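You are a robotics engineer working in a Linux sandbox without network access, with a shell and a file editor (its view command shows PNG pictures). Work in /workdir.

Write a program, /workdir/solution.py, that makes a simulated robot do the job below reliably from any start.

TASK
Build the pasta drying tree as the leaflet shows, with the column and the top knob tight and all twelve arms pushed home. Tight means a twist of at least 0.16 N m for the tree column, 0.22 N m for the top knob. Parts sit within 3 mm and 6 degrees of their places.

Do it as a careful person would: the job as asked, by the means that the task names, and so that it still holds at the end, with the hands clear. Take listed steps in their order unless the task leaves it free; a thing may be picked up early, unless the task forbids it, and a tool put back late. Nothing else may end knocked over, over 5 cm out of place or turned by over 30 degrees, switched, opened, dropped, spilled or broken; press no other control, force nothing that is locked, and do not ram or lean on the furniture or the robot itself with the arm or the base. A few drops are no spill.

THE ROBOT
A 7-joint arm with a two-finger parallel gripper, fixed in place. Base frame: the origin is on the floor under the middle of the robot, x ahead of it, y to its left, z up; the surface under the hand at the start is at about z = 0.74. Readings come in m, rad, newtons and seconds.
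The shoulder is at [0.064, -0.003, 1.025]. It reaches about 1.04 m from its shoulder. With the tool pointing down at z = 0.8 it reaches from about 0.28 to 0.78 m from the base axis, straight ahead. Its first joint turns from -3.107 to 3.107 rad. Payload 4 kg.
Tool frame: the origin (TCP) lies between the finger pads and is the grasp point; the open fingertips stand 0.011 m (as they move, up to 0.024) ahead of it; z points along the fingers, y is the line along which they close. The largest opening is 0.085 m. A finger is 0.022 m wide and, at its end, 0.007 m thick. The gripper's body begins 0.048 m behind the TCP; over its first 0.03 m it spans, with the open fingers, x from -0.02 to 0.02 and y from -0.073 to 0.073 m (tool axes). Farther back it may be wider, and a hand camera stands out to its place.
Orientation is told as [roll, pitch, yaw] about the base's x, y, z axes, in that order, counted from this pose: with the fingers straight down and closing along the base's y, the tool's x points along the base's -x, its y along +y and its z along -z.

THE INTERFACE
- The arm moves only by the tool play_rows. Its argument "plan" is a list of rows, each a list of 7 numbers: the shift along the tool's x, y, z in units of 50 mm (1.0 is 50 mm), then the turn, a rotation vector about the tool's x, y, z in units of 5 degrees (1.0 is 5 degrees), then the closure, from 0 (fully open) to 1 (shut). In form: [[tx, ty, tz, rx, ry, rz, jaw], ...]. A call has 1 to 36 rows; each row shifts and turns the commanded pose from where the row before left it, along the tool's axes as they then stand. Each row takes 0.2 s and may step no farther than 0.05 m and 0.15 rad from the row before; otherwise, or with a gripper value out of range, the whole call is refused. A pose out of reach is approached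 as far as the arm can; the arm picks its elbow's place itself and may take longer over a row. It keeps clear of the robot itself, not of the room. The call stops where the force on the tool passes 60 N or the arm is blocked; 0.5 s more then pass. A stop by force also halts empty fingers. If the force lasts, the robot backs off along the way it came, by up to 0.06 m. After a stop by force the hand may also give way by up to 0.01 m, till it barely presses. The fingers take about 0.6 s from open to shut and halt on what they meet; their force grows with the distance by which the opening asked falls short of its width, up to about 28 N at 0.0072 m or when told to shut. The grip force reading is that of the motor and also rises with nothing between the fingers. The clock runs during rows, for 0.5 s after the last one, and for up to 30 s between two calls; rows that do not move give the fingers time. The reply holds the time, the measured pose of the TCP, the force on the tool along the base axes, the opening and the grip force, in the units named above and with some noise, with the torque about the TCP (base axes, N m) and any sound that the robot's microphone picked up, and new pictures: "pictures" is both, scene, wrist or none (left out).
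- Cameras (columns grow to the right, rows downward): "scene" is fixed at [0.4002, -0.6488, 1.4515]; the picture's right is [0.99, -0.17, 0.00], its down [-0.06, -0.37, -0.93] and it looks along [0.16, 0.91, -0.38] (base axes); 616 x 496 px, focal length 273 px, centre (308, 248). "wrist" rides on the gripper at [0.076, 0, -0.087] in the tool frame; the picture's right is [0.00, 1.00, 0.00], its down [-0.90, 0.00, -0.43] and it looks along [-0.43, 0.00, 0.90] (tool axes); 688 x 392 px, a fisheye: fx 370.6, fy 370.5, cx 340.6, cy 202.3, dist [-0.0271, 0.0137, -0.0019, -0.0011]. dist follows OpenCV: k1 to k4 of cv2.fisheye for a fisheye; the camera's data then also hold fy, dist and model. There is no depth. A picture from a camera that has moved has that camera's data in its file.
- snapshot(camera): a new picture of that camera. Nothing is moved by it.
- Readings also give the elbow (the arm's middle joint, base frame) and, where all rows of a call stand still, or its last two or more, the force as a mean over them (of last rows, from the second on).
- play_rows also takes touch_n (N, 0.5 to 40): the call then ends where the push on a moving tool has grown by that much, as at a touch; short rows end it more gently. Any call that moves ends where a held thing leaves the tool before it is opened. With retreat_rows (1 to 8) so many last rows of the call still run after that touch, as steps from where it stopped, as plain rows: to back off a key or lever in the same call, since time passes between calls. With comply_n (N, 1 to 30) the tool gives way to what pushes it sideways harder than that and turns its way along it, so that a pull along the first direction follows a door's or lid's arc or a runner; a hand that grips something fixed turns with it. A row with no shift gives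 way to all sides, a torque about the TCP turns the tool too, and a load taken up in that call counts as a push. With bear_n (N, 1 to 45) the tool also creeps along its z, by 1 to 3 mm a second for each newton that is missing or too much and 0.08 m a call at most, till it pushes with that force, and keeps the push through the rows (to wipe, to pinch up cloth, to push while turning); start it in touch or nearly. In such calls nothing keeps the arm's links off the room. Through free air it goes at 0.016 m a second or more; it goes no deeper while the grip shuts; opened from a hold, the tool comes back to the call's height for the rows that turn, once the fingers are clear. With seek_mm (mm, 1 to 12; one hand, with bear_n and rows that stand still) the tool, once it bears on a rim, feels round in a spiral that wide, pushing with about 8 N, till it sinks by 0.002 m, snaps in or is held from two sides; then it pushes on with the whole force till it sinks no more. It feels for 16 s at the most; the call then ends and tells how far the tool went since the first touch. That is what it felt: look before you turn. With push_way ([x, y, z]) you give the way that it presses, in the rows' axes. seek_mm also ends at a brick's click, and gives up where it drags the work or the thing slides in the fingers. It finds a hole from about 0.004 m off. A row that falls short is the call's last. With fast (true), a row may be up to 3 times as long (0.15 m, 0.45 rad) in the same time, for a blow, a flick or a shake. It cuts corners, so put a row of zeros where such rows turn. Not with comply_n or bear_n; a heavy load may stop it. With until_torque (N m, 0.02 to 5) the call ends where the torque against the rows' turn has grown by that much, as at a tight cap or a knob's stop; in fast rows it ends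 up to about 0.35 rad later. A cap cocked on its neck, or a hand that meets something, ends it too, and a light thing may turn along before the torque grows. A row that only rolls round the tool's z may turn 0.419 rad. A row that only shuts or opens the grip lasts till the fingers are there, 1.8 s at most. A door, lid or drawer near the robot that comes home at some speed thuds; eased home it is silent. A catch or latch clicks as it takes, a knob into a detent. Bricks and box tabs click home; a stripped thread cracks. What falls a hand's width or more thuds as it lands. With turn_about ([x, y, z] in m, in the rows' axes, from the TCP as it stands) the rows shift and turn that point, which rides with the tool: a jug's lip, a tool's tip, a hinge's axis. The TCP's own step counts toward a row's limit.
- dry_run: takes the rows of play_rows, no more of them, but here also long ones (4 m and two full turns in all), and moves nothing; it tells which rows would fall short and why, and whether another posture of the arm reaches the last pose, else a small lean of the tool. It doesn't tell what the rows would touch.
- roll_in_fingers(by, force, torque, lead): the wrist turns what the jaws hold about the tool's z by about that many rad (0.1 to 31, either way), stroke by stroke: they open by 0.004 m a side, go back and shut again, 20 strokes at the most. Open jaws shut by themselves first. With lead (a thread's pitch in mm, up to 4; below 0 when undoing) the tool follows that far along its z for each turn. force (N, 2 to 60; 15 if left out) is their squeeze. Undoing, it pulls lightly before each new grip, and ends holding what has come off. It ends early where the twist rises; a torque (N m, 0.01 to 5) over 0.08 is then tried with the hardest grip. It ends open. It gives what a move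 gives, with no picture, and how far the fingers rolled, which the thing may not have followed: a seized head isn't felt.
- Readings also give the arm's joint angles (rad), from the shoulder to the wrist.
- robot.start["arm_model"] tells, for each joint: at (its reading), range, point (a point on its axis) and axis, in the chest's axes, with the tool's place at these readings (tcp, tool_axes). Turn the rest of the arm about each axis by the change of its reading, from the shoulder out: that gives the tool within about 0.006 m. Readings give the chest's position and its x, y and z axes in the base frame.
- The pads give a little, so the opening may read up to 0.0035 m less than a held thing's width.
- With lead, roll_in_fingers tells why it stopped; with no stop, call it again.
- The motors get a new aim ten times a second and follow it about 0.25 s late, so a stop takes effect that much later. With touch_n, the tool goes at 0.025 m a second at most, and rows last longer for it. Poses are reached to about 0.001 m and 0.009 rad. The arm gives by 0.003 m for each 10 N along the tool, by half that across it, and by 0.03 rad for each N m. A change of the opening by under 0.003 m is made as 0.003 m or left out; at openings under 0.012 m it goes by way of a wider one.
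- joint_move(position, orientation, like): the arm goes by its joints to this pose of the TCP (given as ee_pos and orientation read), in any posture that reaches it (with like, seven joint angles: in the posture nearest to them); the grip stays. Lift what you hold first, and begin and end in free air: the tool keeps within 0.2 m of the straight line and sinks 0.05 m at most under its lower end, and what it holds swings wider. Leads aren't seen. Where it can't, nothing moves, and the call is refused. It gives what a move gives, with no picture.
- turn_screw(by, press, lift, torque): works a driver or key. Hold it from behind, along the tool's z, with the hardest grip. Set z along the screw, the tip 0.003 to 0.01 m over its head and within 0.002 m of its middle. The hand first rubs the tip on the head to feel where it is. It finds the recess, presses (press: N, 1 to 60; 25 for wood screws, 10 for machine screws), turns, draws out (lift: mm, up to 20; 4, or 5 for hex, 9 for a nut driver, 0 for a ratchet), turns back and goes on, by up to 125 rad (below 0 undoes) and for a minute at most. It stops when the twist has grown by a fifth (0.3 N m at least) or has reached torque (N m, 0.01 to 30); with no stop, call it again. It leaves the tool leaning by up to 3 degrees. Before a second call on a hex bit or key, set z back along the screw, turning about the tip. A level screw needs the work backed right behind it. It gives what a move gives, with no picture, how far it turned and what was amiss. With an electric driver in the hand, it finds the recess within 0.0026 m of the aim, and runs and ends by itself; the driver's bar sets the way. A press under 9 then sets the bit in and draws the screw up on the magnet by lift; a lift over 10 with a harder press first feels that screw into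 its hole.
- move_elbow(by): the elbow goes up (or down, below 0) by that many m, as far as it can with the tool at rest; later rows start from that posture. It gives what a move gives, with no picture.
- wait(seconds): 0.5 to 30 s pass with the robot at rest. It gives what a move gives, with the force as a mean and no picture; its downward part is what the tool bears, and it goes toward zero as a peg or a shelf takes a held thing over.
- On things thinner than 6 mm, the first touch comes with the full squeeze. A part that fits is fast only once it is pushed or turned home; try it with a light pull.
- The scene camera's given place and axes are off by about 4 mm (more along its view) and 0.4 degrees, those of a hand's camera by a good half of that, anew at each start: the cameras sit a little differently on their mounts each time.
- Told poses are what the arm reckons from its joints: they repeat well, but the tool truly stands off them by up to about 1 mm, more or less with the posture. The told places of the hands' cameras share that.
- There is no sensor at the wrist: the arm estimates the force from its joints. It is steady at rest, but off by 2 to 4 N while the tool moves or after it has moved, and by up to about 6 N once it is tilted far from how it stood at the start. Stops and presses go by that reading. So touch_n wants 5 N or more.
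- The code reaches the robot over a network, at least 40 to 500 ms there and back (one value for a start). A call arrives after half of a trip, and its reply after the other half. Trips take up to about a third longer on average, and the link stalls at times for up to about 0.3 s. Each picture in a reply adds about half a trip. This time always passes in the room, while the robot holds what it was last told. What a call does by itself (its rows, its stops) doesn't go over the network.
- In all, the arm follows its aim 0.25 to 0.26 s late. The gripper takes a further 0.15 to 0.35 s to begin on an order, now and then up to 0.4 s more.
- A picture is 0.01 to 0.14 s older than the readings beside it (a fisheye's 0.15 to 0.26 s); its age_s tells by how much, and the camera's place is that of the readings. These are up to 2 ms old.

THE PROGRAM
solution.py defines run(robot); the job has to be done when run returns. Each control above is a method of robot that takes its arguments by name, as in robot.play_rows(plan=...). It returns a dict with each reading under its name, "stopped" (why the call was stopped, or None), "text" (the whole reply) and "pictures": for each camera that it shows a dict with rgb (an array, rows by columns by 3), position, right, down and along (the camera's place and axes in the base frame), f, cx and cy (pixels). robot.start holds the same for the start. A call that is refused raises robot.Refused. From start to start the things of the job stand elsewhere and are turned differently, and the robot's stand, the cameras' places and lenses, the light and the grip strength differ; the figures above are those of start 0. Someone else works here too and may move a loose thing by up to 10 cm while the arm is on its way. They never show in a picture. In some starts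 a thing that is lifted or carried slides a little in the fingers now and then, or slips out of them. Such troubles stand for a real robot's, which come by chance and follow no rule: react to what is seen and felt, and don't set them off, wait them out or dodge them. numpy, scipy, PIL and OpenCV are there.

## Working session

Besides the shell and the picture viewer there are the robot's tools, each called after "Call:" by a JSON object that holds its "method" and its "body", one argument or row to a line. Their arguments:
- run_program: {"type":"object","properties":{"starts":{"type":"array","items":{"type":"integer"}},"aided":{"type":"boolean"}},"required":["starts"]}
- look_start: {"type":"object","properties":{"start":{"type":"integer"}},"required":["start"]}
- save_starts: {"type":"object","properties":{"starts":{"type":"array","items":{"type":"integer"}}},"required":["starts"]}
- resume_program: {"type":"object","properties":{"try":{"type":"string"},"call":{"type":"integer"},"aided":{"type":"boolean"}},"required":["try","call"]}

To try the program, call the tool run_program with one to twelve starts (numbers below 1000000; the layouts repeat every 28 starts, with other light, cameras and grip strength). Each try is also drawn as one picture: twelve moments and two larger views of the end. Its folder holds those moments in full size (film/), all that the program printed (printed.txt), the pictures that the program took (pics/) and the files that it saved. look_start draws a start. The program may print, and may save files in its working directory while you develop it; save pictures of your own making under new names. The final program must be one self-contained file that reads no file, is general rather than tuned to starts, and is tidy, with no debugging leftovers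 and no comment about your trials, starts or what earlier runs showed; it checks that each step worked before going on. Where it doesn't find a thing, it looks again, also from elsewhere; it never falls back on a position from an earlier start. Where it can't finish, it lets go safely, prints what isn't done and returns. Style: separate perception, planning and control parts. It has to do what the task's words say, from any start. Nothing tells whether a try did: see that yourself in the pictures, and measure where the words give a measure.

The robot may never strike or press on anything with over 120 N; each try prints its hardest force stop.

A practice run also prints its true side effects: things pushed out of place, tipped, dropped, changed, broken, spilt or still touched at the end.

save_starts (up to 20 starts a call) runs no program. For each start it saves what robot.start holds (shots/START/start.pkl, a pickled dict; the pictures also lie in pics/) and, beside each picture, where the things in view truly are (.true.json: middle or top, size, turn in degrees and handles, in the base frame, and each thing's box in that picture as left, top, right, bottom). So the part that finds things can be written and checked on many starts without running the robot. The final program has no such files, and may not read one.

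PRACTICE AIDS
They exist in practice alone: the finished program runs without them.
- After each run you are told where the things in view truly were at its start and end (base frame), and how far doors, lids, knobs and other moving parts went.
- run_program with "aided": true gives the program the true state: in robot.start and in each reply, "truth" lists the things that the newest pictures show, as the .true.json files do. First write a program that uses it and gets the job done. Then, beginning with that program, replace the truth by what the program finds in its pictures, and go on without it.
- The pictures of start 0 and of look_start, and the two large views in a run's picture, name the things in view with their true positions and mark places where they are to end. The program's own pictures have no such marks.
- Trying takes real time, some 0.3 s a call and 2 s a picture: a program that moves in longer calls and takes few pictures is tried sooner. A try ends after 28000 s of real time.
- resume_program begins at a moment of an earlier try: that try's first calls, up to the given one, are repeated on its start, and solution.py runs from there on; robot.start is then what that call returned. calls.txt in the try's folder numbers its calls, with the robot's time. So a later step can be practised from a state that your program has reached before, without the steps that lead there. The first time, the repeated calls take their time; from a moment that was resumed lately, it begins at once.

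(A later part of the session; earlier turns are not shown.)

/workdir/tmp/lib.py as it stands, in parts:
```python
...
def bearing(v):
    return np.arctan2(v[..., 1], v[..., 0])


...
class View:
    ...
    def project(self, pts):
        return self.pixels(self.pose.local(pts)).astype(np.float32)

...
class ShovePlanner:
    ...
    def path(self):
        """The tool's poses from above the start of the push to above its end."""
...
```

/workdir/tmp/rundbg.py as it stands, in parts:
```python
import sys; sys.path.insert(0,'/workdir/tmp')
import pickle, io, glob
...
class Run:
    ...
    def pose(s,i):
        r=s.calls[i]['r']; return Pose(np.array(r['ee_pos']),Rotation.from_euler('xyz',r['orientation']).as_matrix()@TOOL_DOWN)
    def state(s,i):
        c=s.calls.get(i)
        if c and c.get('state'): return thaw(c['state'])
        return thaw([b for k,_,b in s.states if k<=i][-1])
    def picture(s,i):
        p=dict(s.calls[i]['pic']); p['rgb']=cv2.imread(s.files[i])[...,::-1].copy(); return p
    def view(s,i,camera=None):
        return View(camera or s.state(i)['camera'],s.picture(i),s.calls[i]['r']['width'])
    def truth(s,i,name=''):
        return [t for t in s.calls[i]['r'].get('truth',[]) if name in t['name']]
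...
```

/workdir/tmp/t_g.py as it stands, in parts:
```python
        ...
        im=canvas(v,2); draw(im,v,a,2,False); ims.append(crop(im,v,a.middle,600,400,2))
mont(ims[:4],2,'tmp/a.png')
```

```bash
cd /workdir; cut -c1-190 runs/044_start33/trace.txt | grep -v "press\|sighted\|anew\|pick \| yaw" | sed -n '1,400p' | awk 'NR>60' | head -210
```

```text
[212 820s c45] rolled 12.01 False [0.446  0.0649 1.0621]
[213 848s c45]    ! roll_in_fingers stopped: the twist at the wrist rose to the torque asked for
[213 848s c45] rolled 2.60 True [0.4458 0.0648 1.0615]
[220 866s c45] tighten 0.92 stopped in row 25: the torque grew by the amount asked; the commanded pose is now the measured one [0.07, -0.2, -0.32] [-1.7 -0.7 -3.6]
[224 872s c45] tighten 0.00 stopped in row 2: the torque grew by the amount asked; the commanded pose is now the measured one [0.16, -0.01, -0.21] [-0.7  1.1 -1.5]
[228 877s c45] tighten 0.01 stopped in row 2: the torque grew by the amount asked; the commanded pose is now the measured one [0.31, 0.07, -0.28] [-1.7  0.1 -0.2]
[234 890s c46] tree [-0.0063 -0.4248  0.    ] [0.4479 0.0651 0.74  ]
[234 890s c46] STEP making room at the arms
[239 902s c49] refit arm 0.58 [-0.4881 -1.0523  0.    ] [ 0.5386 -0.2098  0.752 ]
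[239 902s c49] shove [ 0.5 -0.2  0.8] [ 0.5 -0.3  0.8] [-0.  0.  0.] [-1.  -0.1  0.  -0.1  1.   0.  -0.   0.  -1. ]
[245 916s c50] shoved [-0.1 -0.2 -0.1] [ 0.3  0.2 -2.5]
[274 966s c53] tree [-0.2764  0.2567  0.    ] [0.4477 0.0654 0.74  ]
[274 966s c53] stock a1.00 a1.00 a0.99 a0.99 a0.97 a0.97 a0.93 a0.93 a0.89 a0.75 a0.73 a0.55
[279 983s c62] refit arm 0.56 [-0.2592  0.59    0.    ] [ 0.5383 -0.1968  0.752 ]
[279 983s c62] shove [ 0.5 -0.2  0.8] [ 0.5 -0.3  0.8] [-0.  0.  0.] [-1.  -0.1  0.  -0.1  1.   0.  -0.   0.  -1. ]
[284 996s c63] shoved [ 0.2  0.3 -0.1] [-1.1  0.3 -2.3]
[314 1049s c65] tree [0.038  0.1087 0.    ] [0.4477 0.0655 0.74  ]
[314 1049s c65] stock a1.00 a0.99 a0.99 a0.99 a0.99 a0.99 a0.98 a0.89 a0.81 a0.69 a0.49 a0.48
[319 1072s c80] refit arm 0.56 [ 0.  -1.5  0. ] [ 0.5363 -0.1795  0.752 ]
[319 1072s c80] shove [ 0.5 -0.2  0.8] [ 0.5 -0.3  0.8] [-0.  0.  0.] [-1.  -0.1  0.  -0.1  1.   0.  -0.   0.  -1. ]
[324 1084s c80] shoved [ 0.5  0.1 -0. ] [ 0.2 -1.  -2.7]
[353 1132s c83] tree [-0.0204  0.2213  0.    ] [0.4477 0.0657 0.74  ]
[353 1132s c83] stock a1.00 a0.99 a0.98 a0.98 a0.97 a0.96 a0.95 a0.94 a0.93 a0.77 a0.74 a0.58
[353 1132s c83] STEP fitting arm 1 of the bottom hub
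[357 1148s c93] refit arm 1.00 [-1.2535  0.3582  0.    ] [ 0.3943 -0.0653  0.746 ]
[363 1158s c94] held arm 0.98 0.99 foot [0.  0.5 0.1] tip 0.04 11.60
[363 1158s c94]    hole 0.49 0.95 -0.50 1.20
[365 1162s c94] probe [0. 0. 0.]
[372 1172s c94]    hanging 0.60 -0.14 3.58 -0.07
[372 1172s c94] STEP fitting arm 2 of the bottom hub
[376 1180s c95] refit arm 1.00 [-1.9  0.7  0. ] [0.4943 0.2632 0.746 ]
[384 1198s c95] held arm 0.11 0.94 foot [-1.3  1.3  0.2] tip 0.04 11.60
[384 1198s c95]    hole 0.51 0.94 -1.00 0.80
[386 1202s c95] probe [0. 0. 0.]
[393 1212s c95]    hanging 0.76 0.40 3.49 0.10
[393 1212s c95] STEP fitting arm 3 of the bottom hub
[399 1230s c97] refit arm 0.86 [-0.3667 -0.0551  0.4666] [ 0.4396 -0.1881  0.7609]
[405 1241s c98] held arm 0.94 0.98 foot [ 0.5 -0.8  0.3] tip 0.09 12.00
[405 1241s c98]    hole 0.50 0.94 2.00 2.00
[407 1245s c98] probe [0. 0. 0.]
[417 1260s c98]    hanging 0.55 -0.38 3.56 0.14
[417 1260s c98] STEP fitting arm 4 of the bottom hub
[421 1266s c99] refit arm 1.00 [ 1.8  1.1 -6. ] [ 0.6942 -0.0728  0.746 ]
[428 1286s c101] held arm 0.19 0.77 foot [ 0.1  0.8 -0.4] tip -0.15 12.00
[428 1286s c101]    hole 0.52 0.95 -2.00 2.00
[430 1290s c101] probe [0. 0. 0.]
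[437 1300s c101]    hanging 0.96 0.13 3.55 -0.24
[437 1300s c101] STEP fitting arm 1 of the middle hub
[442 1314s c103] refit arm 1.00 [-3.1 -0.   0. ] [0.7197 0.1981 0.746 ]
[448 1325s c103] held arm 0.74 0.94 foot [-0.1 -0.9 -0.5] tip -0.25 12.00
[448 1325s c103]    hole 0.54 0.94 -1.00 0.80
[450 1329s c104] probe [0. 0. 0.]
[457 1339s c104]    hanging 0.80 -0.24 3.47 -0.24
[457 1339s c104] STEP fitting arm 2 of the middle hub
[461 1348s c104] refit arm 1.00 [-2.7 -0.5  0. ] [0.413  0.4833 0.746 ]
[467 1359s c105] held arm 0.94 0.94 foot [0.3 0.1 0. ] tip 0.12 12.00
[467 1359s c105]    hole 0.49 0.94 -2.50 1.60
[469 1362s c105] probe [0. 0. 0.]
[476 1372s c105]    hanging 0.92 0.20 3.43 1.04
[476 1372s c105] STEP fitting arm 3 of the middle hub
[480 1380s c106] refit arm 0.99 [-1.9  0.6  0. ] [ 0.503  -0.4331  0.746 ]
[486 1394s c106] held arm 0.06 0.67 foot [-1.8  1.3  0.1] tip -0.20 12.00
[486 1394s c106]    hole 0.51 0.95 2.50 1.60
[488 1398s c107] probe [0. 0. 0.]
[498 1414s c107]    hanging 0.70 -1.25 3.41 -0.27
[498 1414s c107] STEP fitting arm 4 of the middle hub
[502 1421s c107] refit arm 1.00 [-1.9 -0.1  0. ] [0.5871 0.5382 0.746 ]
[509 1440s c108] held arm 0.84 0.88 foot [ 0.5  0.2 -0.8] tip -0.31 12.00
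[509 1440s c108]    hole 0.51 0.95 1.00 1.20
[511 1444s c109] probe [0. 0. 0.]
[518 1454s c109]    hanging 0.97 -0.15 3.50 -0.08
[518 1454s c109] STEP fitting arm 1 of the top hub
[522 1462s c110] refit arm 1.00 [-1.6  1.1  0. ] [ 0.6083 -0.2731  0.746 ]
[529 1482s c111] held arm 0.07 0.89 foot [-1.8  1.5 -0.1] tip -0.36 12.00
[529 1482s c111]    hole 0.51 0.95 0.00 1.60
[531 1486s c112] probe [0. 0. 0.]
[538 1496s c112]    hanging 0.80 -0.78 3.41 0.37
[538 1496s c112] STEP fitting arm 2 of the top hub
[542 1507s c112] refit arm 0.43 [ 5.2  2.3 -8.9] [0.6274 0.4296 0.7582]
[548 1518s c113] TROUBLE the fingers closed to 0 mm and not on the arm
[570 1555s c115] tree [-0.4122 -0.4742  0.    ] [0.4481 0.0654 0.74  ]
[570 1555s c115] stock a0.71 a0.67 a0.64
[575 1574s c121] refit arm 0.82 [-0.5553  0.4087  0.    ] [0.5781 0.3964 0.762 ]
[581 1587s c122] held arm 0.19 0.75 foot [ 1.4  1.2 -0.5] tip -0.15 11.60
[581 1587s c122]    hole 0.56 0.95 -0.50 0.80
[583 1591s c122] probe [0. 0. 0.]
[593 1606s c122]    hanging 0.90 -0.41 3.39 0.63
[593 1606s c122] STEP fitting arm 3 of the top hub
[597 1616s c124] refit arm 0.82 [-1.6  1.5 -0.3] [0.655  0.3555 0.7591]
[604 1637s c127] held arm 0.89 0.91 foot [ 0.3 -0.5  0.1] tip 0.02 11.60
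[604 1637s c127]    hole 0.48 0.95 1.50 1.20
[606 1641s c127] probe [0. 0. 0.]
[609 1645s c127] probe [ 0.  -0.  -1.8]
[616 1655s c127]    hanging 0.47 14.11 3.79 -0.90
[624 1668s c128]    hanging 0.74 2.49 3.58 -0.21
[624 1668s c128] STEP fitting arm 4 of the top hub
[629 1684s c131] refit arm 0.68 [-1.0018 -0.6051  0.    ] [ 0.5359 -0.1646  0.752 ]
[629 1684s c131] shove [ 0.5 -0.2  0.8] [ 0.5 -0.3  0.8] [-0.  0.  0.] [-1.  -0.1  0.  -0.1  1.   0.  -0.   0.  -1. ]
[636 1705s c132] shoved [ 0.6 -0.4  0.7] [ 1.6  1.9 -2.2]
[669 1771s c135] tree [ 0.0499 -0.5994  0.    ] [0.4484 0.0651 0.74  ]
[669 1771s c135] stock a1.00
[673 1784s c140] TROUBLE the arm is no longer where it was seen
[696 1827s c142] tree [-0.3401  0.1534  0.    ] [0.4481 0.0652 0.74  ]
[696 1827s c142] stock a0.75
[700 1838s c146] refit arm 0.60 [-1.0561 -0.6575  0.    ] [ 0.5331 -0.1444  0.752 ]
[706 1849s c147] held arm 0.87 0.89 foot [-0.4  0.2  0.7] tip -0.26 11.60
[706 1849s c147]    hole 0.52 0.94 1.00 0.80
[709 1860s c148] probe [0. 0. 0.]
[716 1870s c148]    hanging 0.93 -0.06 3.55 0.07
[716 1870s c148] STEP checking that all arms are home
[724 1881s c148]    hanging 0.78 -0.75 3.80 3.45
[724 1881s c148]    hanging 0.89 -0.29 3.54 -0.72
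[724 1881s c148]    hanging 0.89 0.12 3.69 1.32
[724 1881s c148]    hanging 0.80 -0.63 4.09 -0.74
[724 1881s c148]    hanging 0.84 0.13 3.56 1.54
[724 1881s c148]    hanging 0.93 0.76 2.68 -3.55
[724 1881s c148]    hanging 0.89 -1.10 3.29 2.53
[724 1881s c148]    hanging 0.90 -0.92 3.77 -0.11
[724 1881s c148]    hanging 0.88 -0.30 2.52 2.69
[724 1881s c148]    hanging 0.88 1.71 4.72 1.39
[724 1881s c148]    hanging 0.82 0.21 3.75 0.08
[724 1881s c148]    hanging 0.92 1.01 2.46 0.28
```

```bash
cd /workdir; for f in exp/e{1..20}.py; do echo "== $f $(wc -l < $f)"; grep -n "#\|print" $f | head -8 | cut -c1-160; done; ls runs | wc -l; grep -l "click" runs/*/printed.txt runs/*/trace.txt runs/*/calls.txt 2>/dev/null
```

```text
== exp/e1.py 18
== exp/e2.py 12
10:        print(d,np.round([p0@heading(np.radians(150))*1e3,p0@heading(np.radians(240))*1e3],1),'z',arm.pose.p[2],'F',arm.force-f0,arm.reply['stopped'])
== exp/e3.py 20
== exp/e4.py 12
11:        print(f"s={s*1e3:.0f} tip {t@heading(a)*1e3:.1f} {t@heading(a+np.pi/2)*1e3:.1f} {t[2]*1e3:.1f} F {arm.force@heading(a):.1f} {arm.force@heading(a+np.p
== exp/e5.py 14
10:        print(f"s={s:.0f} tip {t@heading(a)*1e3:.1f} {t@heading(a+np.pi/2)*1e3:.1f} {t[2]*1e3:.1f} F {arm.force@heading(a):.1f} {arm.force@heading(a+np.pi/2)
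14:        print()
== exp/e6.py 16
12:    arm.move(arm.aim.shifted(0.05*UP)); robot.wait(seconds=5); r=snap(arm); near(r,rod); print([t for t in r['truth'] if level_distance(t['centre'],rod)<0.13
== exp/e7.py 17
16:        print(f"{np.degrees(bearing(arm.pose.R[:,0])):.1f} F={r['force']} T={r['ft_torque']} w={r['width']}",[l for l in r['text'].split('\n') if 'sound' in 
== exp/e8.py 15
14:        print(held,lim,f"turned {np.degrees(wrap(b0-y1)):.1f} T {T0[2]} {T1[2]} {T2[2]} relax {1e3*wrap(y2-y1):.1f}",(r['stopped'] or '')[:60],[l for l in r[
== exp/e9.py 36
24:            print('miss',d)
27:        arm.move(holding(local,at_height(rod,z-0.006),R),step=0.003,touch_n=8); print('seat',arm.pose.world(local),arm.reply['stopped'] is not None)
== exp/e10.py 31
10:        print(l,end=' '); near(robot.snapshot(camera='scene'),rod,0.05)
25:            print('miss',d)
== exp/e11.py 11
5:        print(l,end=' '); near(robot.snapshot(camera='scene'),rod,0.05)
== exp/e12.py 8
5:        print(l,end=' '); near(robot.snapshot(camera='scene'),rod,0.05)
== exp/e13.py 35
24:            print('miss',d)
== exp/e14.py 18
15:        print(d,arm.pose.world(local),arm.force)
== exp/e15.py 19
10:        print(k,f"t {arm.reply['time']} turned {turned:.2f} total {total:.1f}",arm.pose.p,arm.force,np.round(arm.reply['joint angles'],1),(arm.reply['stopped
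== exp/e16.py 21
10:    arm.move(Pose(g,R)); arm.grip(0); tip=arm.pose.local(d-0.08*heading(a)); print(tip)
18:        print(f"s={s:.0f} tip {t@heading(a)*1e3:.1f} {t@heading(a+np.pi/2)*1e3:.1f} {t[2]*1e3:.1f} F {arm.force@heading(a):.1f} {arm.force@heading(a+np.pi/2)
== exp/e17.py 18
7:        r=robot.snapshot(camera='scene'); print([(t['name'],t['centre'],t['yaw'],t['tilt'],t['foot_top_z']) for t in r['truth'] if level_distance(t['centre'],
11:        print(f"s={s:.0f} tip {t@heading(a)*1e3:.1f} {t@heading(a+np.pi/2)*1e3:.1f} {t[2]*1e3:.1f} F {arm.force@heading(a):.1f} {arm.force@heading(a+np.pi/2)
14:    arm.grip(0.03); print(heard(arm)); see(); robot.wait(seconds=10); see()
== exp/e18.py 18
10:        r=robot.snapshot(camera='scene'); print('   ',[(t['centre'],t['yaw'],t['tilt']) for t in r['truth'] if level_distance(t['centre'],rod)<0.13 and (0.88
14:        print(f"s={s:.0f} tip {t@heading(a)*1e3:.1f} {t@heading(a+np.pi/2)*1e3:.1f} {t[2]*1e3:.1f} F {arm.force@heading(a):.1f} {arm.force@heading(a+np.pi/2)
== exp/e19.py 22
7:        r=robot.snapshot(camera='scene'); print('   ',[(t['centre'],t['yaw'],t['tilt']) for t in r['truth'] if level_distance(t['centre'],rod)<0.13 and (0.87<
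11:        print(f"s={s:.0f} tip {t@heading(a)*1e3:.1f} {t@heading(a+np.pi/2)*1e3:.1f} {t[2]*1e3:.1f} F {arm.force@heading(a):.1f} {arm.force@heading(a+np.pi/2)
18:    arm.move(Pose(g,R)); arm.grip(0); tip=arm.pose.local(d-0.08*heading(a)); print(tip)
== exp/e20.py 32
16:    arm.move(Pose(g,R)); arm.grip(0); tip=arm.pose.local(d-0.08*heading(a)); print(tip)
25:        print(f"s={s:.0f} tip {t*1e3} F {arm.force}", heard(arm)); return t[2]
67
```

```bash
cd /workdir; for f in exp/e{16,17,18,19,20}.py; do echo "== $f"; cat $f | cut -c1-260; done; for r in $(ls runs | grep -E "^0(1[5-9]|2[0-9]|3[0-9])"); do if grep -q "^s=" runs/$r/printed.txt; then echo "=== $r"; cut -c1-200 runs/$r/printed.txt | head -48; fi; done | head -230
```

```text
== exp/e16.py
def run(robot):
    arm=Arm(robot); arm.closure=arm.closure_for(0.05)
    rod=np.array([0.4405,0.2862,0.764])
    obst=[Floor(0.745),Cylinder(rod,0.02,0.31),Cylinder(rod,0.03,0.26)]
    arm.move(arm.aim.shifted(0.07*UP)); snap(arm); arm.raise_elbow()
    d=np.array([0.59,0.312,0.746]); a=np.radians(69)
    R=tool_axes(a)
    g=d+0.025*heading(a)+0.020*UP
    arm.travel(Pose(g+0.06*UP,R),obst,opening=0.035)
    arm.move(Pose(g,R)); arm.grip(0); tip=arm.pose.local(d-0.08*heading(a)); print(tip)
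    arm.move(Pose(g+0.1*UP,R))
    a=np.radians(-22); R=tool_axes(a)
    c=at_height(rod,0.994)
    arm.travel(holding(tip,c+0.05*heading(a),R),obst,load=rod_spheres(tip,tip+[0.16,0,0],0.006)); say(arm,'front')
    def go(s,pic=False):
        arm.play(arm.line(arm.aim,holding(tip,c+s*1e-3*heading(a),R),0.002)+[holding(tip,c+s*1e-3*heading(a),R)]*3)
        t=arm.pose.world(tip)-c
        print(f"s={s:.0f} tip {t@heading(a)*1e3:.1f} {t@heading(a+np.pi/2)*1e3:.1f} {t[2]*1e3:.1f} F {arm.force@heading(a):.1f} {arm.force@heading(a+np.pi/2):.1f} {arm.force[2]:.1f}", heard(arm))
        if pic:
            r=robot.snapshot(camera='scene'); r['truth']=[t for t in r['truth'] if t['centre'][2]>0.98 and 'spacer' not in t['name'] or 'base' in t['name']]; near(r,rod)
    go(32,True); go(26); go(22); go(18,True); go(16); go(14); go(12,True); go(10); go(8); go(6,True); go(10); go(12); go(14); go(16,True); go(20,True)
== exp/e17.py
def run(robot):
    arm=Arm(robot); arm.closure=1
    rod=np.array([0.4405,0.2862,0.764]); tip=np.array([-0.1045,0,0.02])
    a=np.radians(-22); R=tool_axes(a)
    c=at_height(rod,0.994)
    def see():
        r=robot.snapshot(camera='scene'); print([(t['name'],t['centre'],t['yaw'],t['tilt'],t['foot_top_z']) for t in r['truth'] if level_distance(t['centre'],rod)<0.13 and (t['centre'][2]>0.98 and 'spacer' not in t['name'] or 'base' in t['name'])])
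    def go(s,pic=False):
        arm.play(arm.line(arm.aim,holding(tip,c+s*1e-3*heading(a),R),0.002)+[holding(tip,c+s*1e-3*heading(a),R)]*3)
        t=arm.pose.world(tip)-c
        print(f"s={s:.0f} tip {t@heading(a)*1e3:.1f} {t@heading(a+np.pi/2)*1e3:.1f} {t[2]*1e3:.1f} F {arm.force@heading(a):.1f} {arm.force@heading(a+np.pi/2):.1f} {arm.force[2]:.1f}", heard(arm))
        if pic: see()
    go(10); go(6); go(3,True); go(0,True); go(6); go(9,True)
    arm.grip(0.03); print(heard(arm)); see(); robot.wait(seconds=10); see()
    arm.move(arm.aim.shifted(0.05*UP)); see()
    obst=[Floor(0.76),Cylinder(rod,0.03,0.31),Capsule(c,c+0.17*heading(a),0.006)]
    b=a-np.pi/2; R=tool_axes(b,0.9)
    arm.travel(holding(CAMERA_PLACE,c+0.19*heading(b)+0.0*UP+0.03*heading(a),R),obst,opening=0.085); snap(arm)
== exp/e18.py
def run(robot):
    arm=Arm(robot); arm.closure=1
    rod=np.array([0.4405,0.2862,0.764]); tip=np.array([-0.1045,0,0.02])
    obst=[Floor(0.76),Cylinder(rod,0.03,0.31)]
    a=np.radians(-22); R=tool_axes(a)
    arm.move(holding(tip,at_height(rod,0.994)+0.045*heading(a),R))
    a=np.radians(-15); R=tool_axes(a); c=at_height(rod,0.898)
    arm.move(holding(tip,c+0.045*heading(a),R))
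    def see():
        r=robot.snapshot(camera='scene'); print('   ',[(t['centre'],t['yaw'],t['tilt']) for t in r['truth'] if level_distance(t['centre'],rod)<0.13 and (0.88<t['centre'][2]<0.91 or 'base' in t['name'])])
    def go(s,pic=False,step=0.002):
        arm.play(arm.line(arm.aim,holding(tip,c+s*1e-3*heading(a),R),step)+[holding(tip,c+s*1e-3*heading(a),R)]*3)
        t=arm.pose.world(tip)-c
        print(f"s={s:.0f} tip {t@heading(a)*1e3:.1f} {t@heading(a+np.pi/2)*1e3:.1f} {t[2]*1e3:.1f} F {arm.force@heading(a):.1f} {arm.force@heading(a+np.pi/2):.1f} {arm.force[2]:.1f}", heard(arm))
        if pic: see()
    go(32); go(20); go(10,True); go(2,True); go(10); go(16,True)
    for s0,s1,step in ((22,2,0.01),(24,0,0.024),(26,-4,0.04)):
        go(s0); go(s1,True,step); go(10); go(16,True)
== exp/e19.py
def run(robot):
    arm=Arm(robot); arm.closure=1
    rod=np.array([0.4402,0.2854,0.764]); tip=np.array([-0.1045,0,0.02])
    a=np.radians(-15); R=tool_axes(a); c=at_height(rod,0.898)
    obst=[Floor(0.745),Cylinder(rod,0.03,0.31),Capsule(c,c+0.17*heading(a),0.006)]
    def see():
        r=robot.snapshot(camera='scene'); print('   ',[(t['centre'],t['yaw'],t['tilt']) for t in r['truth'] if level_distance(t['centre'],rod)<0.13 and (0.87<t['centre'][2]<0.91 or 'base' in t['name'])])
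    def go(s,pic=False,step=0.002):
        arm.play(arm.line(arm.aim,holding(tip,c+s*1e-3*heading(a),R),step)+[holding(tip,c+s*1e-3*heading(a),R)]*3)
        t=arm.pose.world(tip)-c
        print(f"s={s:.0f} tip {t@heading(a)*1e3:.1f} {t@heading(a+np.pi/2)*1e3:.1f} {t[2]*1e3:.1f} F {arm.force@heading(a):.1f} {arm.force@heading(a+np.pi/2):.1f} {arm.force[2]:.1f}", heard(arm))
        if pic: see()
    arm.closure=arm.closure_for(0.03)
    d=np.array([0.581,0.037,0.746]); a=np.radians(35)
    R=tool_axes(a)
    g=d+0.025*heading(a)+0.020*UP
    arm.travel(Pose(g+0.06*UP,R),obst,opening=0.035)
    arm.move(Pose(g,R)); arm.grip(0); tip=arm.pose.local(d-0.08*heading(a)); print(tip)
    arm.move(Pose(g+0.1*UP,R))
    a=np.radians(75); R=tool_axes(a)
    arm.travel(holding(tip,c+0.05*heading(a),R),obst,load=rod_spheres(tip,tip+[0.16,0,0],0.006))
    go(32); go(20); go(10,True); go(2,True); go(10); go(16,True); go(2); go(9); arm.grip(0.03); see()
== exp/e20.py
def run(robot):
    arm=Arm(robot)
    obst=[Floor(0.745),Capsule(np.array([0.9,0.2,0.9]),np.array([0.7,0.45,0.9]),0.06),Cylinder(np.array([0.538,0.464,0.74]),0.02,0.28)]
    hub=np.array([0.243,0.311,0.754]); side=np.radians(185)
    R=tool_axes(side,0.785); g=Pose(hub+0.014*UP+0.0*heading(side),R)
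    arm.travel(g.shifted(0.06*UP),obst,opening=0.085); arm.move(g); arm.grip(0); local=arm.pose.local(hub)
    arm.move(g.shifted(0.08*UP))
    side=np.radians(46); R=tool_axes(side,-0.786); c=np.array([0.713,0.1595,0.7887])
    arm.travel(holding(local,c+0.05*UP,R),obst)
    arm.move(holding(local,c+0.003*UP,R)); arm.move(holding(local,c-0.003*UP,R),step=0.002,touch_n=5); arm.grip(0.066); arm.move(arm.aim.shifted(0.08*UP),step=0.01)
    r=robot.snapshot(camera='scene'); near(r,c,0.04); snap(arm)
    c=np.array([t['centre'] for t in r['truth'] if level_distance(t['centre'],c)<0.04][0])
    d=np.array([0.59,0.312,0.746]); a=np.radians(69); R=tool_axes(a)
    g=d+0.0*heading(a)+0.020*UP
    arm.travel(Pose(g+0.06*UP,R),obst,opening=0.035)
    arm.move(Pose(g,R)); arm.grip(0); tip=arm.pose.local(d-0.08*heading(a)); print(tip)
    arm.move(Pose(g+0.1*UP,R))
    R=tool_axes(np.radians(80),-np.pi/2)
    arm.travel(holding(tip,c+0.06*UP,R),obst); snap(arm)
    r=robot.snapshot(camera='scene'); near(r,c,0.04); c=np.array([t['centre'] for t in r['truth'] if 'hub' in t['name'] and level_distance(t['centre'],c)<0.04][0])
    def go(s,off,step=0.002):
        p=holding(tip,c+s*1e-3*UP+off,R)
        arm.play(arm.line(arm.aim,p,step)+[p]*3)
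        t=arm.pose.world(tip)-c
        print(f"s={s:.0f} tip {t*1e3} F {arm.force}", heard(arm)); return t[2]
    for d in [(0,0),(0,2),(2,0),(-2,0),(0,-2),(2,2),(-2,-2),(2,-2),(-2,2)]:
        off=np.array([*d,0])*1e-3
        go(33,off,0.01)
        if go(22,off)<0.024: break
        go(33,off,0.01)
    for s in (12,8,4,0,-4,-8,-12): go(s,off); near(robot.snapshot(camera='scene'),c,0.04)
    go(30,off); near(robot.snapshot(camera='scene'),c,0.04)
=== 015_start0
near t=311.9 p=[0.57   0.3258 0.9178] F=[0.6, 0.4, 1.8] T=[-0.11, 0.06, 0.14] w=0.0115 g=28.0 q=[ 0.46  0.82 -0.24  1.04  0.18  1.3  -0.41] stop=None 
    base [0.437, 0.291, 0.759] y-39 t0 ; arm [0.544, 0.319, 0.898] y-165 t129 ; hub [0.437, 0.291, 0.898] y-165 t0
s=30 tip 30.5 0.8 0.0 F 0.2 -0.8 0.8 []
    base [0.437, 0.291, 0.759] y-39 t0 ; arm [0.542, 0.32, 0.898] y-165 t130 ; hub [0.437, 0.291, 0.898] y-165 t0
s=28 tip 28.4 0.7 -0.4 F 2.4 -0.1 0.4 []
    base [0.437, 0.291, 0.759] y-39 t0 ; arm [0.54, 0.319, 0.898] y-165 t130 ; hub [0.437, 0.291, 0.898] y-165 t0
s=26 tip 26.5 1.1 0.2 F 1.5 -0.4 0.6 []
    base [0.437, 0.291, 0.759] y-39 t0 ; arm [0.538, 0.319, 0.898] y-165 t130 ; hub [0.437, 0.291, 0.898] y-164 t0
s=24 tip 24.2 0.9 0.1 F 2.8 -0.0 0.1 []
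    base [0.437, 0.291, 0.759] y-39 t0 ; arm [0.536, 0.318, 0.898] y-165 t130 ; hub [0.437, 0.291, 0.898] y-164 t0
s=22 tip 22.6 0.3 0.1 F 3.5 1.0 0.6 []
    base [0.437, 0.291, 0.759] y-39 t0 ; arm [0.535, 0.317, 0.898] y-165 t130 ; hub [0.437, 0.291, 0.898] y-164 t0
s=20 tip 20.5 1.3 0.1 F 2.9 0.0 1.2 []
    base [0.437, 0.291, 0.759] y-39 t0 ; arm [0.533, 0.317, 0.898] y-165 t130 ; hub [0.437, 0.291, 0.898] y-163 t0
s=18 tip 18.5 1.1 -0.1 F 2.8 -1.8 -0.2 []
    base [0.437, 0.291, 0.759] y-39 t0 ; arm [0.531, 0.317, 0.898] y-165 t130 ; hub [0.437, 0.291, 0.898] y-164 t0
s=16 tip 16.2 1.2 0.1 F 2.4 -0.7 1.6 []
    base [0.437, 0.291, 0.759] y-39 t0 ; arm [0.528, 0.316, 0.898] y-165 t130 ; hub [0.437, 0.291, 0.898] y-164 t0
s=14 tip 14.5 1.2 0.5 F 1.5 -1.4 0.3 []
    base [0.437, 0.291, 0.759] y-39 t0 ; arm [0.527, 0.316, 0.898] y-165 t130 ; hub [0.438, 0.291, 0.898] y-163 t0
s=12 tip 11.9 1.0 0.4 F 1.5 -0.5 0.2 []
    base [0.437, 0.291, 0.759] y-39 t0 ; arm [0.524, 0.315, 0.898] y-165 t130 ; hub [0.438, 0.291, 0.898] y-163 t0
s=10 tip 10.1 0.9 0.3 F 1.5 0.3 0.5 []
    base [0.437, 0.291, 0.759] y-39 t0 ; arm [0.523, 0.314, 0.898] y-165 t130 ; hub [0.437, 0.291, 0.898] y-165 t0
s=8 tip 10.0 0.7 0.3 F 5.2 0.3 0.7 []
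    base [0.437, 0.291, 0.759] y-39 t0 ; arm [0.522, 0.314, 0.899] y-165 t130 ; hub [0.437, 0.291, 0.898] y-165 t0
s=6 tip 10.0 0.6 0.5 F 8.2 0.4 -0.9 []
    base [0.437, 0.291, 0.759] y-39 t0 ; arm [0.523, 0.314, 0.899] y-165 t130 ; hub [0.436, 0.291, 0.898] y-165 t0
s=4 tip 8.9 0.5 0.7 F 9.5 -0.3 -0.5 []
    base [0.437, 0.291, 0.76] y-39 t0 ; arm [0.522, 0.313, 0.9] y-166 t130 ; hub [0.435, 0.29, 0.899] y-166 t0
=== 016_start0
s=12 tip 12.0 0.1 0.0 F 2.0 -0.3 0.1 []
    base [0.437, 0.291, 0.759] y-39 t0 ; arm [0.524, 0.314, 0.898] y-165 t129 ; hub [0.437, 0.291, 0.898] y-165 t0
s=12 tip 12.0 0.1 -0.1 F 2.0 -0.2 0.0 []
s=14 tip 14.0 0.3 -0.1 F 0.6 -0.6 -0.9 []
s=18 tip 17.6 -0.3 -0.1 F -0.6 0.5 -0.4 []
    base [0.437, 0.291, 0.759] y-39 t0 ; arm [0.53, 0.315, 0.898] y-165 t129 ; hub [0.437, 0.291, 0.898] y-165 t0

s=10 tip 10.1 -0.2 -0.2 F 3.0 -0.7 0.4 []
    base [0.437, 0.291, 0.759] y-39 t0 ; arm [0.523, 0.313, 0.898] y-165 t129 ; hub [0.437, 0.29, 0.898] y-165 t0
s=12 tip 11.7 -0.4 -0.2 F 0.7 -1.1 0.7 []
s=14 tip 14.0 -0.3 0.1 F 1.2 2.4 -0.6 []
s=18 tip 18.1 0.1 -0.3 F 1.7 0.9 -0.3 []
    base [0.437, 0.291, 0.759] y-39 t0 ; arm [0.53, 0.316, 0.898] y-165 t130 ; hub [0.438, 0.291, 0.898] y-165 t0

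s=8 tip 10.0 -0.2 -0.0 F 6.2 0.7 0.4 []
    base [0.437, 0.291, 0.759] y-39 t0 ; arm [0.523, 0.313, 0.899] y-165 t130 ; hub [0.437, 0.291, 0.898] y-165 t0
s=12 tip 12.3 -0.0 -0.3 F 0.4 -0.8 0.6 []
s=14 tip 13.7 0.5 -0.1 F 0.3 0.0 0.1 []
s=18 tip 17.3 -0.4 0.1 F -0.2 -0.7 0.0 []
    base [0.437, 0.291, 0.759] y-39 t0 ; arm [0.53, 0.315, 0.898] y-165 t130 ; hub [0.438, 0.291, 0.898] y-165 t0

s=6 tip 9.3 -0.3 0.4 F 9.3 0.3 1.1 []
    base [0.437, 0.291, 0.759] y-39 t0 ; arm [0.522, 0.313, 0.899] y-165 t130 ; hub [0.436, 0.29, 0.899] y-165 t0
s=12 tip 12.2 0.4 -0.4 F 1.0 -1.1 1.3 []
s=14 tip 13.5 -0.3 0.1 F 0.1 0.2 1.8 []
s=18 tip 17.4 -0.3 -0.3 F -0.5 -0.2 1.7 []
    base [0.437, 0.291, 0.759] y-39 t0 ; arm [0.53, 0.315, 0.898] y-165 t130 ; hub [0.438, 0.291, 0.898] y-165 t0

s=2 tip 6.8 -0.4 1.5 F 10.6 -0.3 0.5 []
    base [0.437, 0.291, 0.761] y-39 t1 ; arm [0.52, 0.312, 0.9] y-165 t130 ; hub [0.433, 0.289, 0.9] y-165 t1
s=12 tip 11.6 0.1 0.1 F -0.6 -1.5 0.4 []
s=14 tip 13.5 -0.1 -0.2 F -0.9 0.1 0.3 []
s=18 tip 17.9 -0.2 -0.1 F -1.1 0.7 1.5 []
    base [0.437, 0.291, 0.759] y-39 t0 ; arm [0.53, 0.315, 0.898] y-165 t130 ; hub [0.438, 0.291, 0.898] y-165 t0

=== 029_start0
[-0.1045  0.0001  0.02  ]
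front t=735.1 p=[0.5842 0.2285 1.0139] F=[3.2, 0.0, 1.4] T=[-0.1, 0.4, 0.15] w=0.0115 g=27.2 q=[ 0.34  0.67 -0.14  1.01  0.09  1.47 -0.85] stop=None 
s=32 tip 32.2 -0.1 -0.3 F 3.0 0.9 -0.2 []
    base [0.441, 0.287, 0.759] y-45 t0 ; hub [0.44, 0.286, 0.994] y68 t0 ; arm [0.544, 0.244, 0.994] y158 t129
s=26 tip 25.9 0.5 -0.2 F 0.2 1.2 2.1 []
s=22 tip 22.3 0.6 -0.2 F 1.8 1.5 1.0 []
s=18 tip 18.2 0.3 -0.4 F 1.8 0.7 1.0 []
    base [0.441, 0.287, 0.759] y-45 t0 ; hub [0.441, 0.286, 0.994] y68 t0 ; arm [0.531, 0.25, 0.994] y158 t129
s=16 tip 16.3 0.1 -0.6 F 1.8 1.1 0.4 []
s=14 tip 13.7 0.3 -0.7 F 1.9 0.8 -0.6 []
s=12 tip 12.8 0.2 -0.7 F 2.0 1.0 -0.6 []
    base [0.441, 0.287, 0.759] y-45 t0 ; hub [0.44, 0.286, 0.994] y68 t0 ; arm [0.526, 0.252, 0.993] y158 t129
s=10 tip 10.5 0.1 -0.3 F 1.8 1.8 0.0 []
s=8 tip 9.8 -0.0 -0.7 F 3.2 1.6 0.5 []
s=6 tip 9.5 -0.1 -0.5 F 6.4 2.0 0.3 []
    base [0.441, 0.287, 0.759] y-45 t0 ; hub [0.44, 0.286, 0.994] y68 t0 ; arm [0.523, 0.253, 0.994] y158 t129
s=10 tip 9.8 0.4 -0.4 F 2.3 0.5 0.3 []
s=12 tip 11.9 -0.2 -0.5 F 0.5 1.4 0.2 []
s=14 tip 13.7 -0.2 -0.2 F -0.7 0.7 0.9 []
s=16 tip 16.0 0.4 -0.4 F 0.1 -0.3 0.2 []
    base [0.441, 0.287, 0.759] y-45 t0 ; hub [0.44, 0.286, 0.994] y68 t0 ; arm [0.529, 0.251, 0.994] y158 t129
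s=20 tip 19.4 -0.1 -0.1 F -1.8 1.1 1.1 []
    base [0.441, 0.287, 0.759] y-45 t0 ; hub [0.44, 0.286, 0.994] y68 t0 ; arm [0.532, 0.249, 0.994] y158 t130
=== 030_start0
s=10 tip 10.0 0.9 -0.4 F 1.8 0.5 0.4 []
s=6 tip 9.5 0.0 -0.6 F 7.1 1.5 0.8 []
s=3 tip 7.6 -0.1 -0.1 F 7.7 0.6 0.7 []
[('marble base', [0.441, 0.287, 0.76], -45.0, 0, [0.74, 0.78]), ('arm hub', [0.438, 0.287, 0.995], 68.0, 1, [0.98, 1.009]), ('drying arm', [0.521, 0.253, 0.995], 158.0, 130, [0.986, 1.003])]
s=0 tip 4.7 -0.5 1.0 F 8.3 0.5 1.4 []
[('marble base', [0.44, 0.287, 0.761], -45.0, 1, [0.739, 0.782]), ('arm hub', [0.435, 0.288, 0.995], 68.0, 1, [0.981, 1.01]), ('drying arm', [0.518, 0.254, 0.996], 158.0, 130, [0.987, 1.004])]
s=6 tip 9.4 -0.2 -0.8 F 5.7 1.9 0.3 []
s=9 tip 9.7 0.3 -0.4 F 1.1 0.3 -0.8 []
[('marble base', [0.441, 0.287, 0.759], -45.0, 0, [0.74, 0.778]), ('arm hub', [0.44, 0.286, 0.994], 68.0, 0, [0.98, 1.008]), ('drying arm', [0.523, 0.253, 0.994], 158.0, 130, [0.985, 1.003])]
[]
[('marble base', [0.441, 0.287, 0.759], -45.0, 0, [0.74, 0.778]), ('arm hub', [0.44, 0.286, 0.994], 68.0, 0, [0.98, 1.008]), ('drying arm', [0.523, 0.253, 0.989], 158.0, 135, [0.976, 1.003])]
[('marble base', [0.441, 0.287, 0.759], -45.0, 0, [0.74, 0.778]), ('arm hub', [0.44, 0.286, 0.994], 68.0, 0, [0.98, 1.008]), ('drying arm', [0.523, 0.253, 0.989], 158.0, 135, [0.976, 1.003])]
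[('marble base', [0.441, 0.287, 0.759], -45.0, 0, [0.74, 0.778]), ('arm hub', [0.44, 0.286, 0.994], 68.0, 0, [0.98, 1.008]), ('drying arm', [0.523, 0.253, 0.989], 158.0, 135, [0.976, 1.003])]
=== 031_start0
s=32 tip 32.2 -0.4 -0.2 F 2.0 1.1 -0.8 []
s=20 tip 20.2 -0.4 0.2 F 2.6 0.3 -0.3 []
s=10 tip 10.5 -0.5 -0.5 F 1.4 1.1 -0.9 []
    [([0.441, 0.287, 0.759], -45.0, 0), ([0.527, 0.263, 0.898], 165.0, 130), ([0.441, 0.286, 0.898], 165.0, 0)]
s=2 tip 8.4 -0.7 0.1 F 10.0 2.1 0.6 []
    [([0.441, 0.286, 0.76], -45.0, 0), ([0.525, 0.263, 0.899], 165.0, 130), ([0.439, 0.286, 0.899], 165.0, 1)]
s=10 tip 10.2 -0.3 -0.4 F 1.2 0.7 1.3 []
s=16 tip 16.1 0.1 0.3 F -2.2 1.1 -0.2 []
    [([0.441, 0.286, 0.759], -45.0, 0), ([0.533, 0.262, 0.898], 165.0, 130), ([0.441, 0.286, 0.898], 165.0, 0)]
s=22 tip 21.9 -0.3 0.1 F -0.8 0.1 -0.3 []
s=2 tip 7.7 -0.8 0.6 F 11.0 1.0 -0.6 []
    [([0.44, 0.286, 0.76], -45.0, 1), ([0.524, 0.263, 0.9], 165.0, 131), ([0.438, 0.286, 0.899], 165.0, 1)]
s=10 tip 10.1 0.1 -0.5 F 0.7 -1.2 -0.1 []
s=16 tip 15.9 -0.0 -0.2 F 0.0 -0.9 0.0 []
    [([0.441, 0.286, 0.759], -45.0, 0), ([0.532, 0.262, 0.898], 165.0, 131), ([0.441, 0.286, 0.898], 165.0, 0)]
s=24 tip 23.8 0.0 -0.2 F 1.1 1.4 -0.5 []
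s=0 tip 6.5 -0.4 1.2 F 11.1 2.2 0.8 []
    [([0.44, 0.286, 0.761], -45.0, 1), ([0.523, 0.263, 0.9], 165.0, 131), ([0.437, 0.287, 0.9], 165.0, 1)]
s=10 tip 10.1 -0.7 -0.3 F 1.6 0.2 0.1 []
s=16 tip 16.3 0.1 0.1 F -0.8 -0.8 0.8 []
    [([0.441, 0.286, 0.759], -45.0, 0), ([0.533, 0.262, 0.898], 165.0, 131), ([0.44, 0.286, 0.898], 165.0, 0)]
s=26 tip 25.8 -0.1 -0.1 F -0.0 0.4 0.0 []
s=-4 tip 3.2 -0.6 1.3 F 12.0 -0.2 2.6 []
    [([0.44, 0.286, 0.762], -45.0, 2), ([0.52, 0.264, 0.901], 165.0, 133), ([0.434, 0.287, 0.901], 165.0, 2)]
s=10 tip 9.8 -0.1 -1.6 F 0.0 -0.8 0.2 []
s=16 tip 16.6 -0.0 -0.6 F 0.9 0.2 0.6 []
    [([0.44, 0.286, 0.759], -45.0, 0), ([0.533, 0.261, 0.898], 165.0, 133), ([0.44, 0.286, 0.898], 165.0, 0)]
=== 032_start0
s=3 tip 7.9 0.3 0.3 F 9.6 1.1 -1.5 []
[]
    [([0.44, 0.286, 0.759], -45.0, 0), ([0.526, 0.262, 0.893], 165.0, 135), ([0.44, 0.285, 0.898], 165.0, 0)]
    [([0.44, 0.286, 0.759], -45.0, 0), ([0.526, 0.262, 0.893], 165.0, 135), ([0.44, 0.285, 0.898], 165.0, 0)]
Traceback (most recent call last):
  File "solution.py", line 490, in run
    arm.travel(Pose(g+0.06*UP,R),obst,opening=0.035)
    ~~~~~~~~~~^^^^^^^^^^^^^^^^^^^^^^^^^^^^^^^^^^^^^^
  File "solution.py", line 415, in travel
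    raise Trouble("a pose is out of reach")
<run_path>.Trouble: a pose is out of reach
=== 033_start0
[-0.1047 -0.0001  0.0201]
s=32 tip 32.0 -0.2 -0.6 F 1.2 0.0 -0.6 []
s=20 tip 19.6 -0.5 -0.8 F 1.4 -1.7 2.4 []
s=10 tip 10.4 -0.3 -1.2 F 3.8 -1.7 0.8 []
    [([0.44, 0.286, 0.759], -45.0, 0), ([0.527, 0.262, 0.893], 165.0, 135), ([0.44, 0.285, 0.898], 165.0, 0), ([0.463, 0.373, 0.898], 75.0, 1)]
s=2 tip 7.0 -0.1 -0.1 F 11.8 -0.9 1.0 []
    [([0.44, 0.286, 0.76], -45.0, 1), ([0.526, 0.26, 0.894], 165.0, 136), ([0.439, 0.284, 0.899], 165.0, 1), ([0.462, 0.37, 0.899], 75.0, 1)]
s=10 tip 10.3 -0.0 -0.8 F 0.0 -1.6 2.2 []
s=16 tip 16.4 -0.2 -0.9 F -0.7 -2.1 -0.6 []
    [([0.44, 0.286, 0.759], -45.0, 0), ([0.526, 0.262, 0.893], 165.0, 135), ([0.44, 0.285, 0.898], 165.0, 0), ([0.464, 0.378, 0.898], 75.0, 1)]
s=2 tip 7.2 -0.1 0.1 F 8.3 -2.4 1.1 []
s=9 tip 9.2 -0.1 -0.5 F 1.0 -1.5 0.8 []
    [([0.44, 0.286, 0.759], -45.0, 0), ([0.526, 0.262, 0.893], 165.0, 135), ([0.44, 0.285, 0.898], 165.0, 0), ([0.463, 0.372, 0.895], 75.0, 3)]
=== 034_start0
    hub [0.402, 0.099, 0.768] y50 t90
[-0.0796 -0.0001  0.0199]
s=33 tip [-0.258  -0.6506 32.6942] F [0.9 0.4 2.5] []
s=22 tip [-0.0877 -0.4937 22.1336] F [-0.2  0.7  1. ] []
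s=12 tip [-0.4058 -0.5985 11.8336] F [0.4 1.  2.9] []
    arm [0.402, 0.098, 0.861] y-32 t90 ; hub [0.375, 0.101, 0.768] y-119 t90
s=8 tip [-0.3058 -0.6985  7.9336] F [0.  0.3 1.6] []
    arm [0.402, 0.098, 0.857] y-32 t90 ; hub [0.375, 0.101, 0.768] y-119 t90
s=4 tip [-0.1863 -0.8931  3.5336] F [ 0.6 -0.5  2.6] []
    arm [0.402, 0.098, 0.853] y-34 t90 ; hub [0.375, 0.101, 0.768] y-119 t90
s=0 tip [-0.1863 -0.9931 -0.4664] F [1.3 0.7 3.5] []
    arm [0.402, 0.098, 0.849] y-34 t90 ; hub [0.375, 0.101, 0.768] y-119 t90
s=-4 tip [-0.3867 -0.9933 -3.8664] F [0.3 0.7 2.5] []
    arm [0.402, 0.098, 0.845] y-32 t90 ; hub [0.375, 0.101, 0.768] y-119 t90
s=-8 tip [ 0.1333 -0.5878 -7.7663] F [ 1.5 -0.5  2.2] []
    arm [0.402, 0.098, 0.841] y-31 t90 ; hub [0.375, 0.101, 0.768] y-119 t90
s=-12 tip [  0.1358  -0.7869 -11.5663] F [-1.  -0.1  3. ] []
    arm [0.402, 0.098, 0.838] y-33 t90 ; hub [0.375, 0.101, 0.768] y-119 t90
s=30 tip [-0.0867 -0.5933 29.9336] F [ 0.1  1.2 -1.2] []
    arm [0.402, 0.098, 0.879] y-32 t90 ; hub [0.375, 0.101, 0.768] y-119 t90
=== 037_start0
    hub [0.715, 0.16, 0.788] y139 t90 ; arm [0.698, 0.174, 0.762] y45 t13
[-0.0802 -0.0002  0.0203]
    arm [0.715, 0.16, 0.929] y79 t90 ; hub [0.715, 0.16, 0.788] y139 t90 ; arm [0.698, 0.174, 0.762] y45 t12
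s=33 tip [-0.0394  0.407  33.1093] F [1.3 0.1 1.9] []
s=22 tip [ 0.1752  0.3045 22.8093] F [0.5 0.7 2.3] []
s=12 tip [ 0.2754  0.2669 12.3504] F [0.5 0.8 2.5] []
    arm [0.715, 0.16, 0.881] y78 t90 ; hub [0.715, 0.16, 0.787] y-54 t90 ; arm [0.698, 0.175, 0.762] y45 t9
s=8 tip [0.0988 0.5631 8.8504] F [0.7 0.6 2. ] []
    arm [0.715, 0.16, 0.878] y77 t90 ; hub [0.715, 0.16, 0.787] y-51 t90 ; arm [0.698, 0.175, 0.762] y45 t9
s=4 tip [0.3843 0.9541 7.0544] F [ 1.  -0.4  7.6] []
    arm [0.715, 0.16, 0.876] y77 t90 ; hub [0.715, 0.161, 0.787] y-44 t90 ; arm [0.698, 0.175, 0.762] y46 t13
s=0 tip [1.0931 1.4549 6.5379] F [ 0.6 -0.5 11.5] []
    arm [0.716, 0.16, 0.876] y80 t89 ; hub [0.715, 0.161, 0.787] y-44 t90 ; arm [0.698, 0.175, 0.762] y46 t15
s=-4 tip [2.1683 2.1996 6.5644] F [-0.2 -0.7 15.1] []
    arm [0.717, 0.16, 0.875] y86 t89 ; hub [0.716, 0.162, 0.786] y-43 t90 ; arm [0.698, 0.175, 0.762] y46 t15
s=-8 tip [ 2.1498  0.5786 -6.0304] F [ 3.4 -0.2 18. ] []
    arm [0.716, 0.158, 0.875] y69 t87 ; hub [0.717, 0.163, 0.786] y-46 t90 ; arm [0.698, 0.175, 0.762] y45 t14
s=-12 tip [ 2.435   0.8896 -7.6977] F [ 2.3  1.4 19.4] []
    arm [0.716, 0.158, 0.875] y69 t87 ; hub [0.717, 0.163, 0.786] y-49 t90 ; arm [0.698, 0.175, 0.762] y45 t14
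s=30 tip [-1.5197 -1.178  19.9423] F [ 0.5  1.7 -0.8] []
    arm [0.714, 0.158, 0.903] y76 t88 ; hub [0.715, 0.16, 0.787] y143 t90 ; arm [0.698, 0.175, 0.762] y46 t15
```

```bash
cd /workdir; cat > tmp/t_j.py <<'E'
import sys,time; sys.path.insert(0,'/workdir/tmp')
from rundbg import *
r=Run('044_start33')
last=None
for i in r.pics:
    for x in r.truth(i,'arm'):
        m=x['centre']
        if abs(m[0]-0.539)<0.04 and abs(m[1]+0.18)<0.06 and m[2]<0.8 and (m,x['yaw'])!=last: print(i,x['name'],m,x['yaw']); last=(m,x['yaw'])
st=r.state(239); sc=st['scene']
for k in sc.racks: print(k.pose.p,np.degrees(bearing(k.pose.R[:,0])))
for i in range(239,248): print(i,r.pose(i).p,r.calls[i]['r']['force'],r.calls[i]['r']['width'],r.calls[i]['r']['stopped'])
ims=[]
for i in (237,239,277,279,317,319,627,629,698,700):
    if i in r.pics:
        v=r.view(i); px=v.project(np.array([[0.537,-0.18,0.752]]))[0].astype(int); im=r.picture(i)['rgb']
        im=cv2.copyMakeBorder(im,200,200,200,200,cv2.BORDER_CONSTANT)[px[1]+20:px[1]+380,px[0]+20:px[0]+380]; im=im.copy(); cv2.putText(im,str(i),(5,20),0,0.6,(255,0,0),2); ims.append(im)
while len(ims)%4: ims.append(ims[0]*0)
cv2.imwrite('tmp/a.png',np.vstack([np.hstack(ims[k:k+4]) for k in range(0,len(ims),4)])[...,::-1])
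E
python3 tmp/t_j.py
```

```text
3 drying arm [0.538, -0.21, 0.752] -83.0
250 drying arm [0.537, -0.197, 0.752] -83.0
290 drying arm [0.535, -0.18, 0.752] -84.0
329 drying arm [0.534, -0.165, 0.752] -83.0
643 drying arm [0.532, -0.144, 0.752] -85.0
[ 0.5116 -0.2277  0.74  ] 94.8881992456649
[0.5795 0.3728 0.74  ] 93.3881992456649
239 [ 0.617  -0.1504  0.8495] [-0.7, 0.4, -4.3] 0.0428 None
240 [ 0.617  -0.1504  0.8494] [-0.5, 0.3, -4.3] 0.0 None
241 [ 0.5411 -0.3047  0.8229] [-0.4, -1.2, -3.4] 0.0 None
242 [ 0.5413 -0.3048  0.8233] [-0.6, -1.0, -3.1] 0.0 None
243 [ 0.5404 -0.3042  0.7724] [0.0, -0.3, -2.0] 0.0 None
244 [ 0.5396 -0.2946  0.7725] [-1.0, -0.5, -3.4] 0.0 None
245 [ 0.5249 -0.2741  0.7726] [0.3, 0.2, -2.5] 0.0 None
246 [ 0.5248 -0.2783  0.7721] [1.5, -0.5, -2.7] 0.0 None
247 [ 0.5251 -0.2782  0.8227] [0.8, -2.1, -1.8] 0.0 None
```

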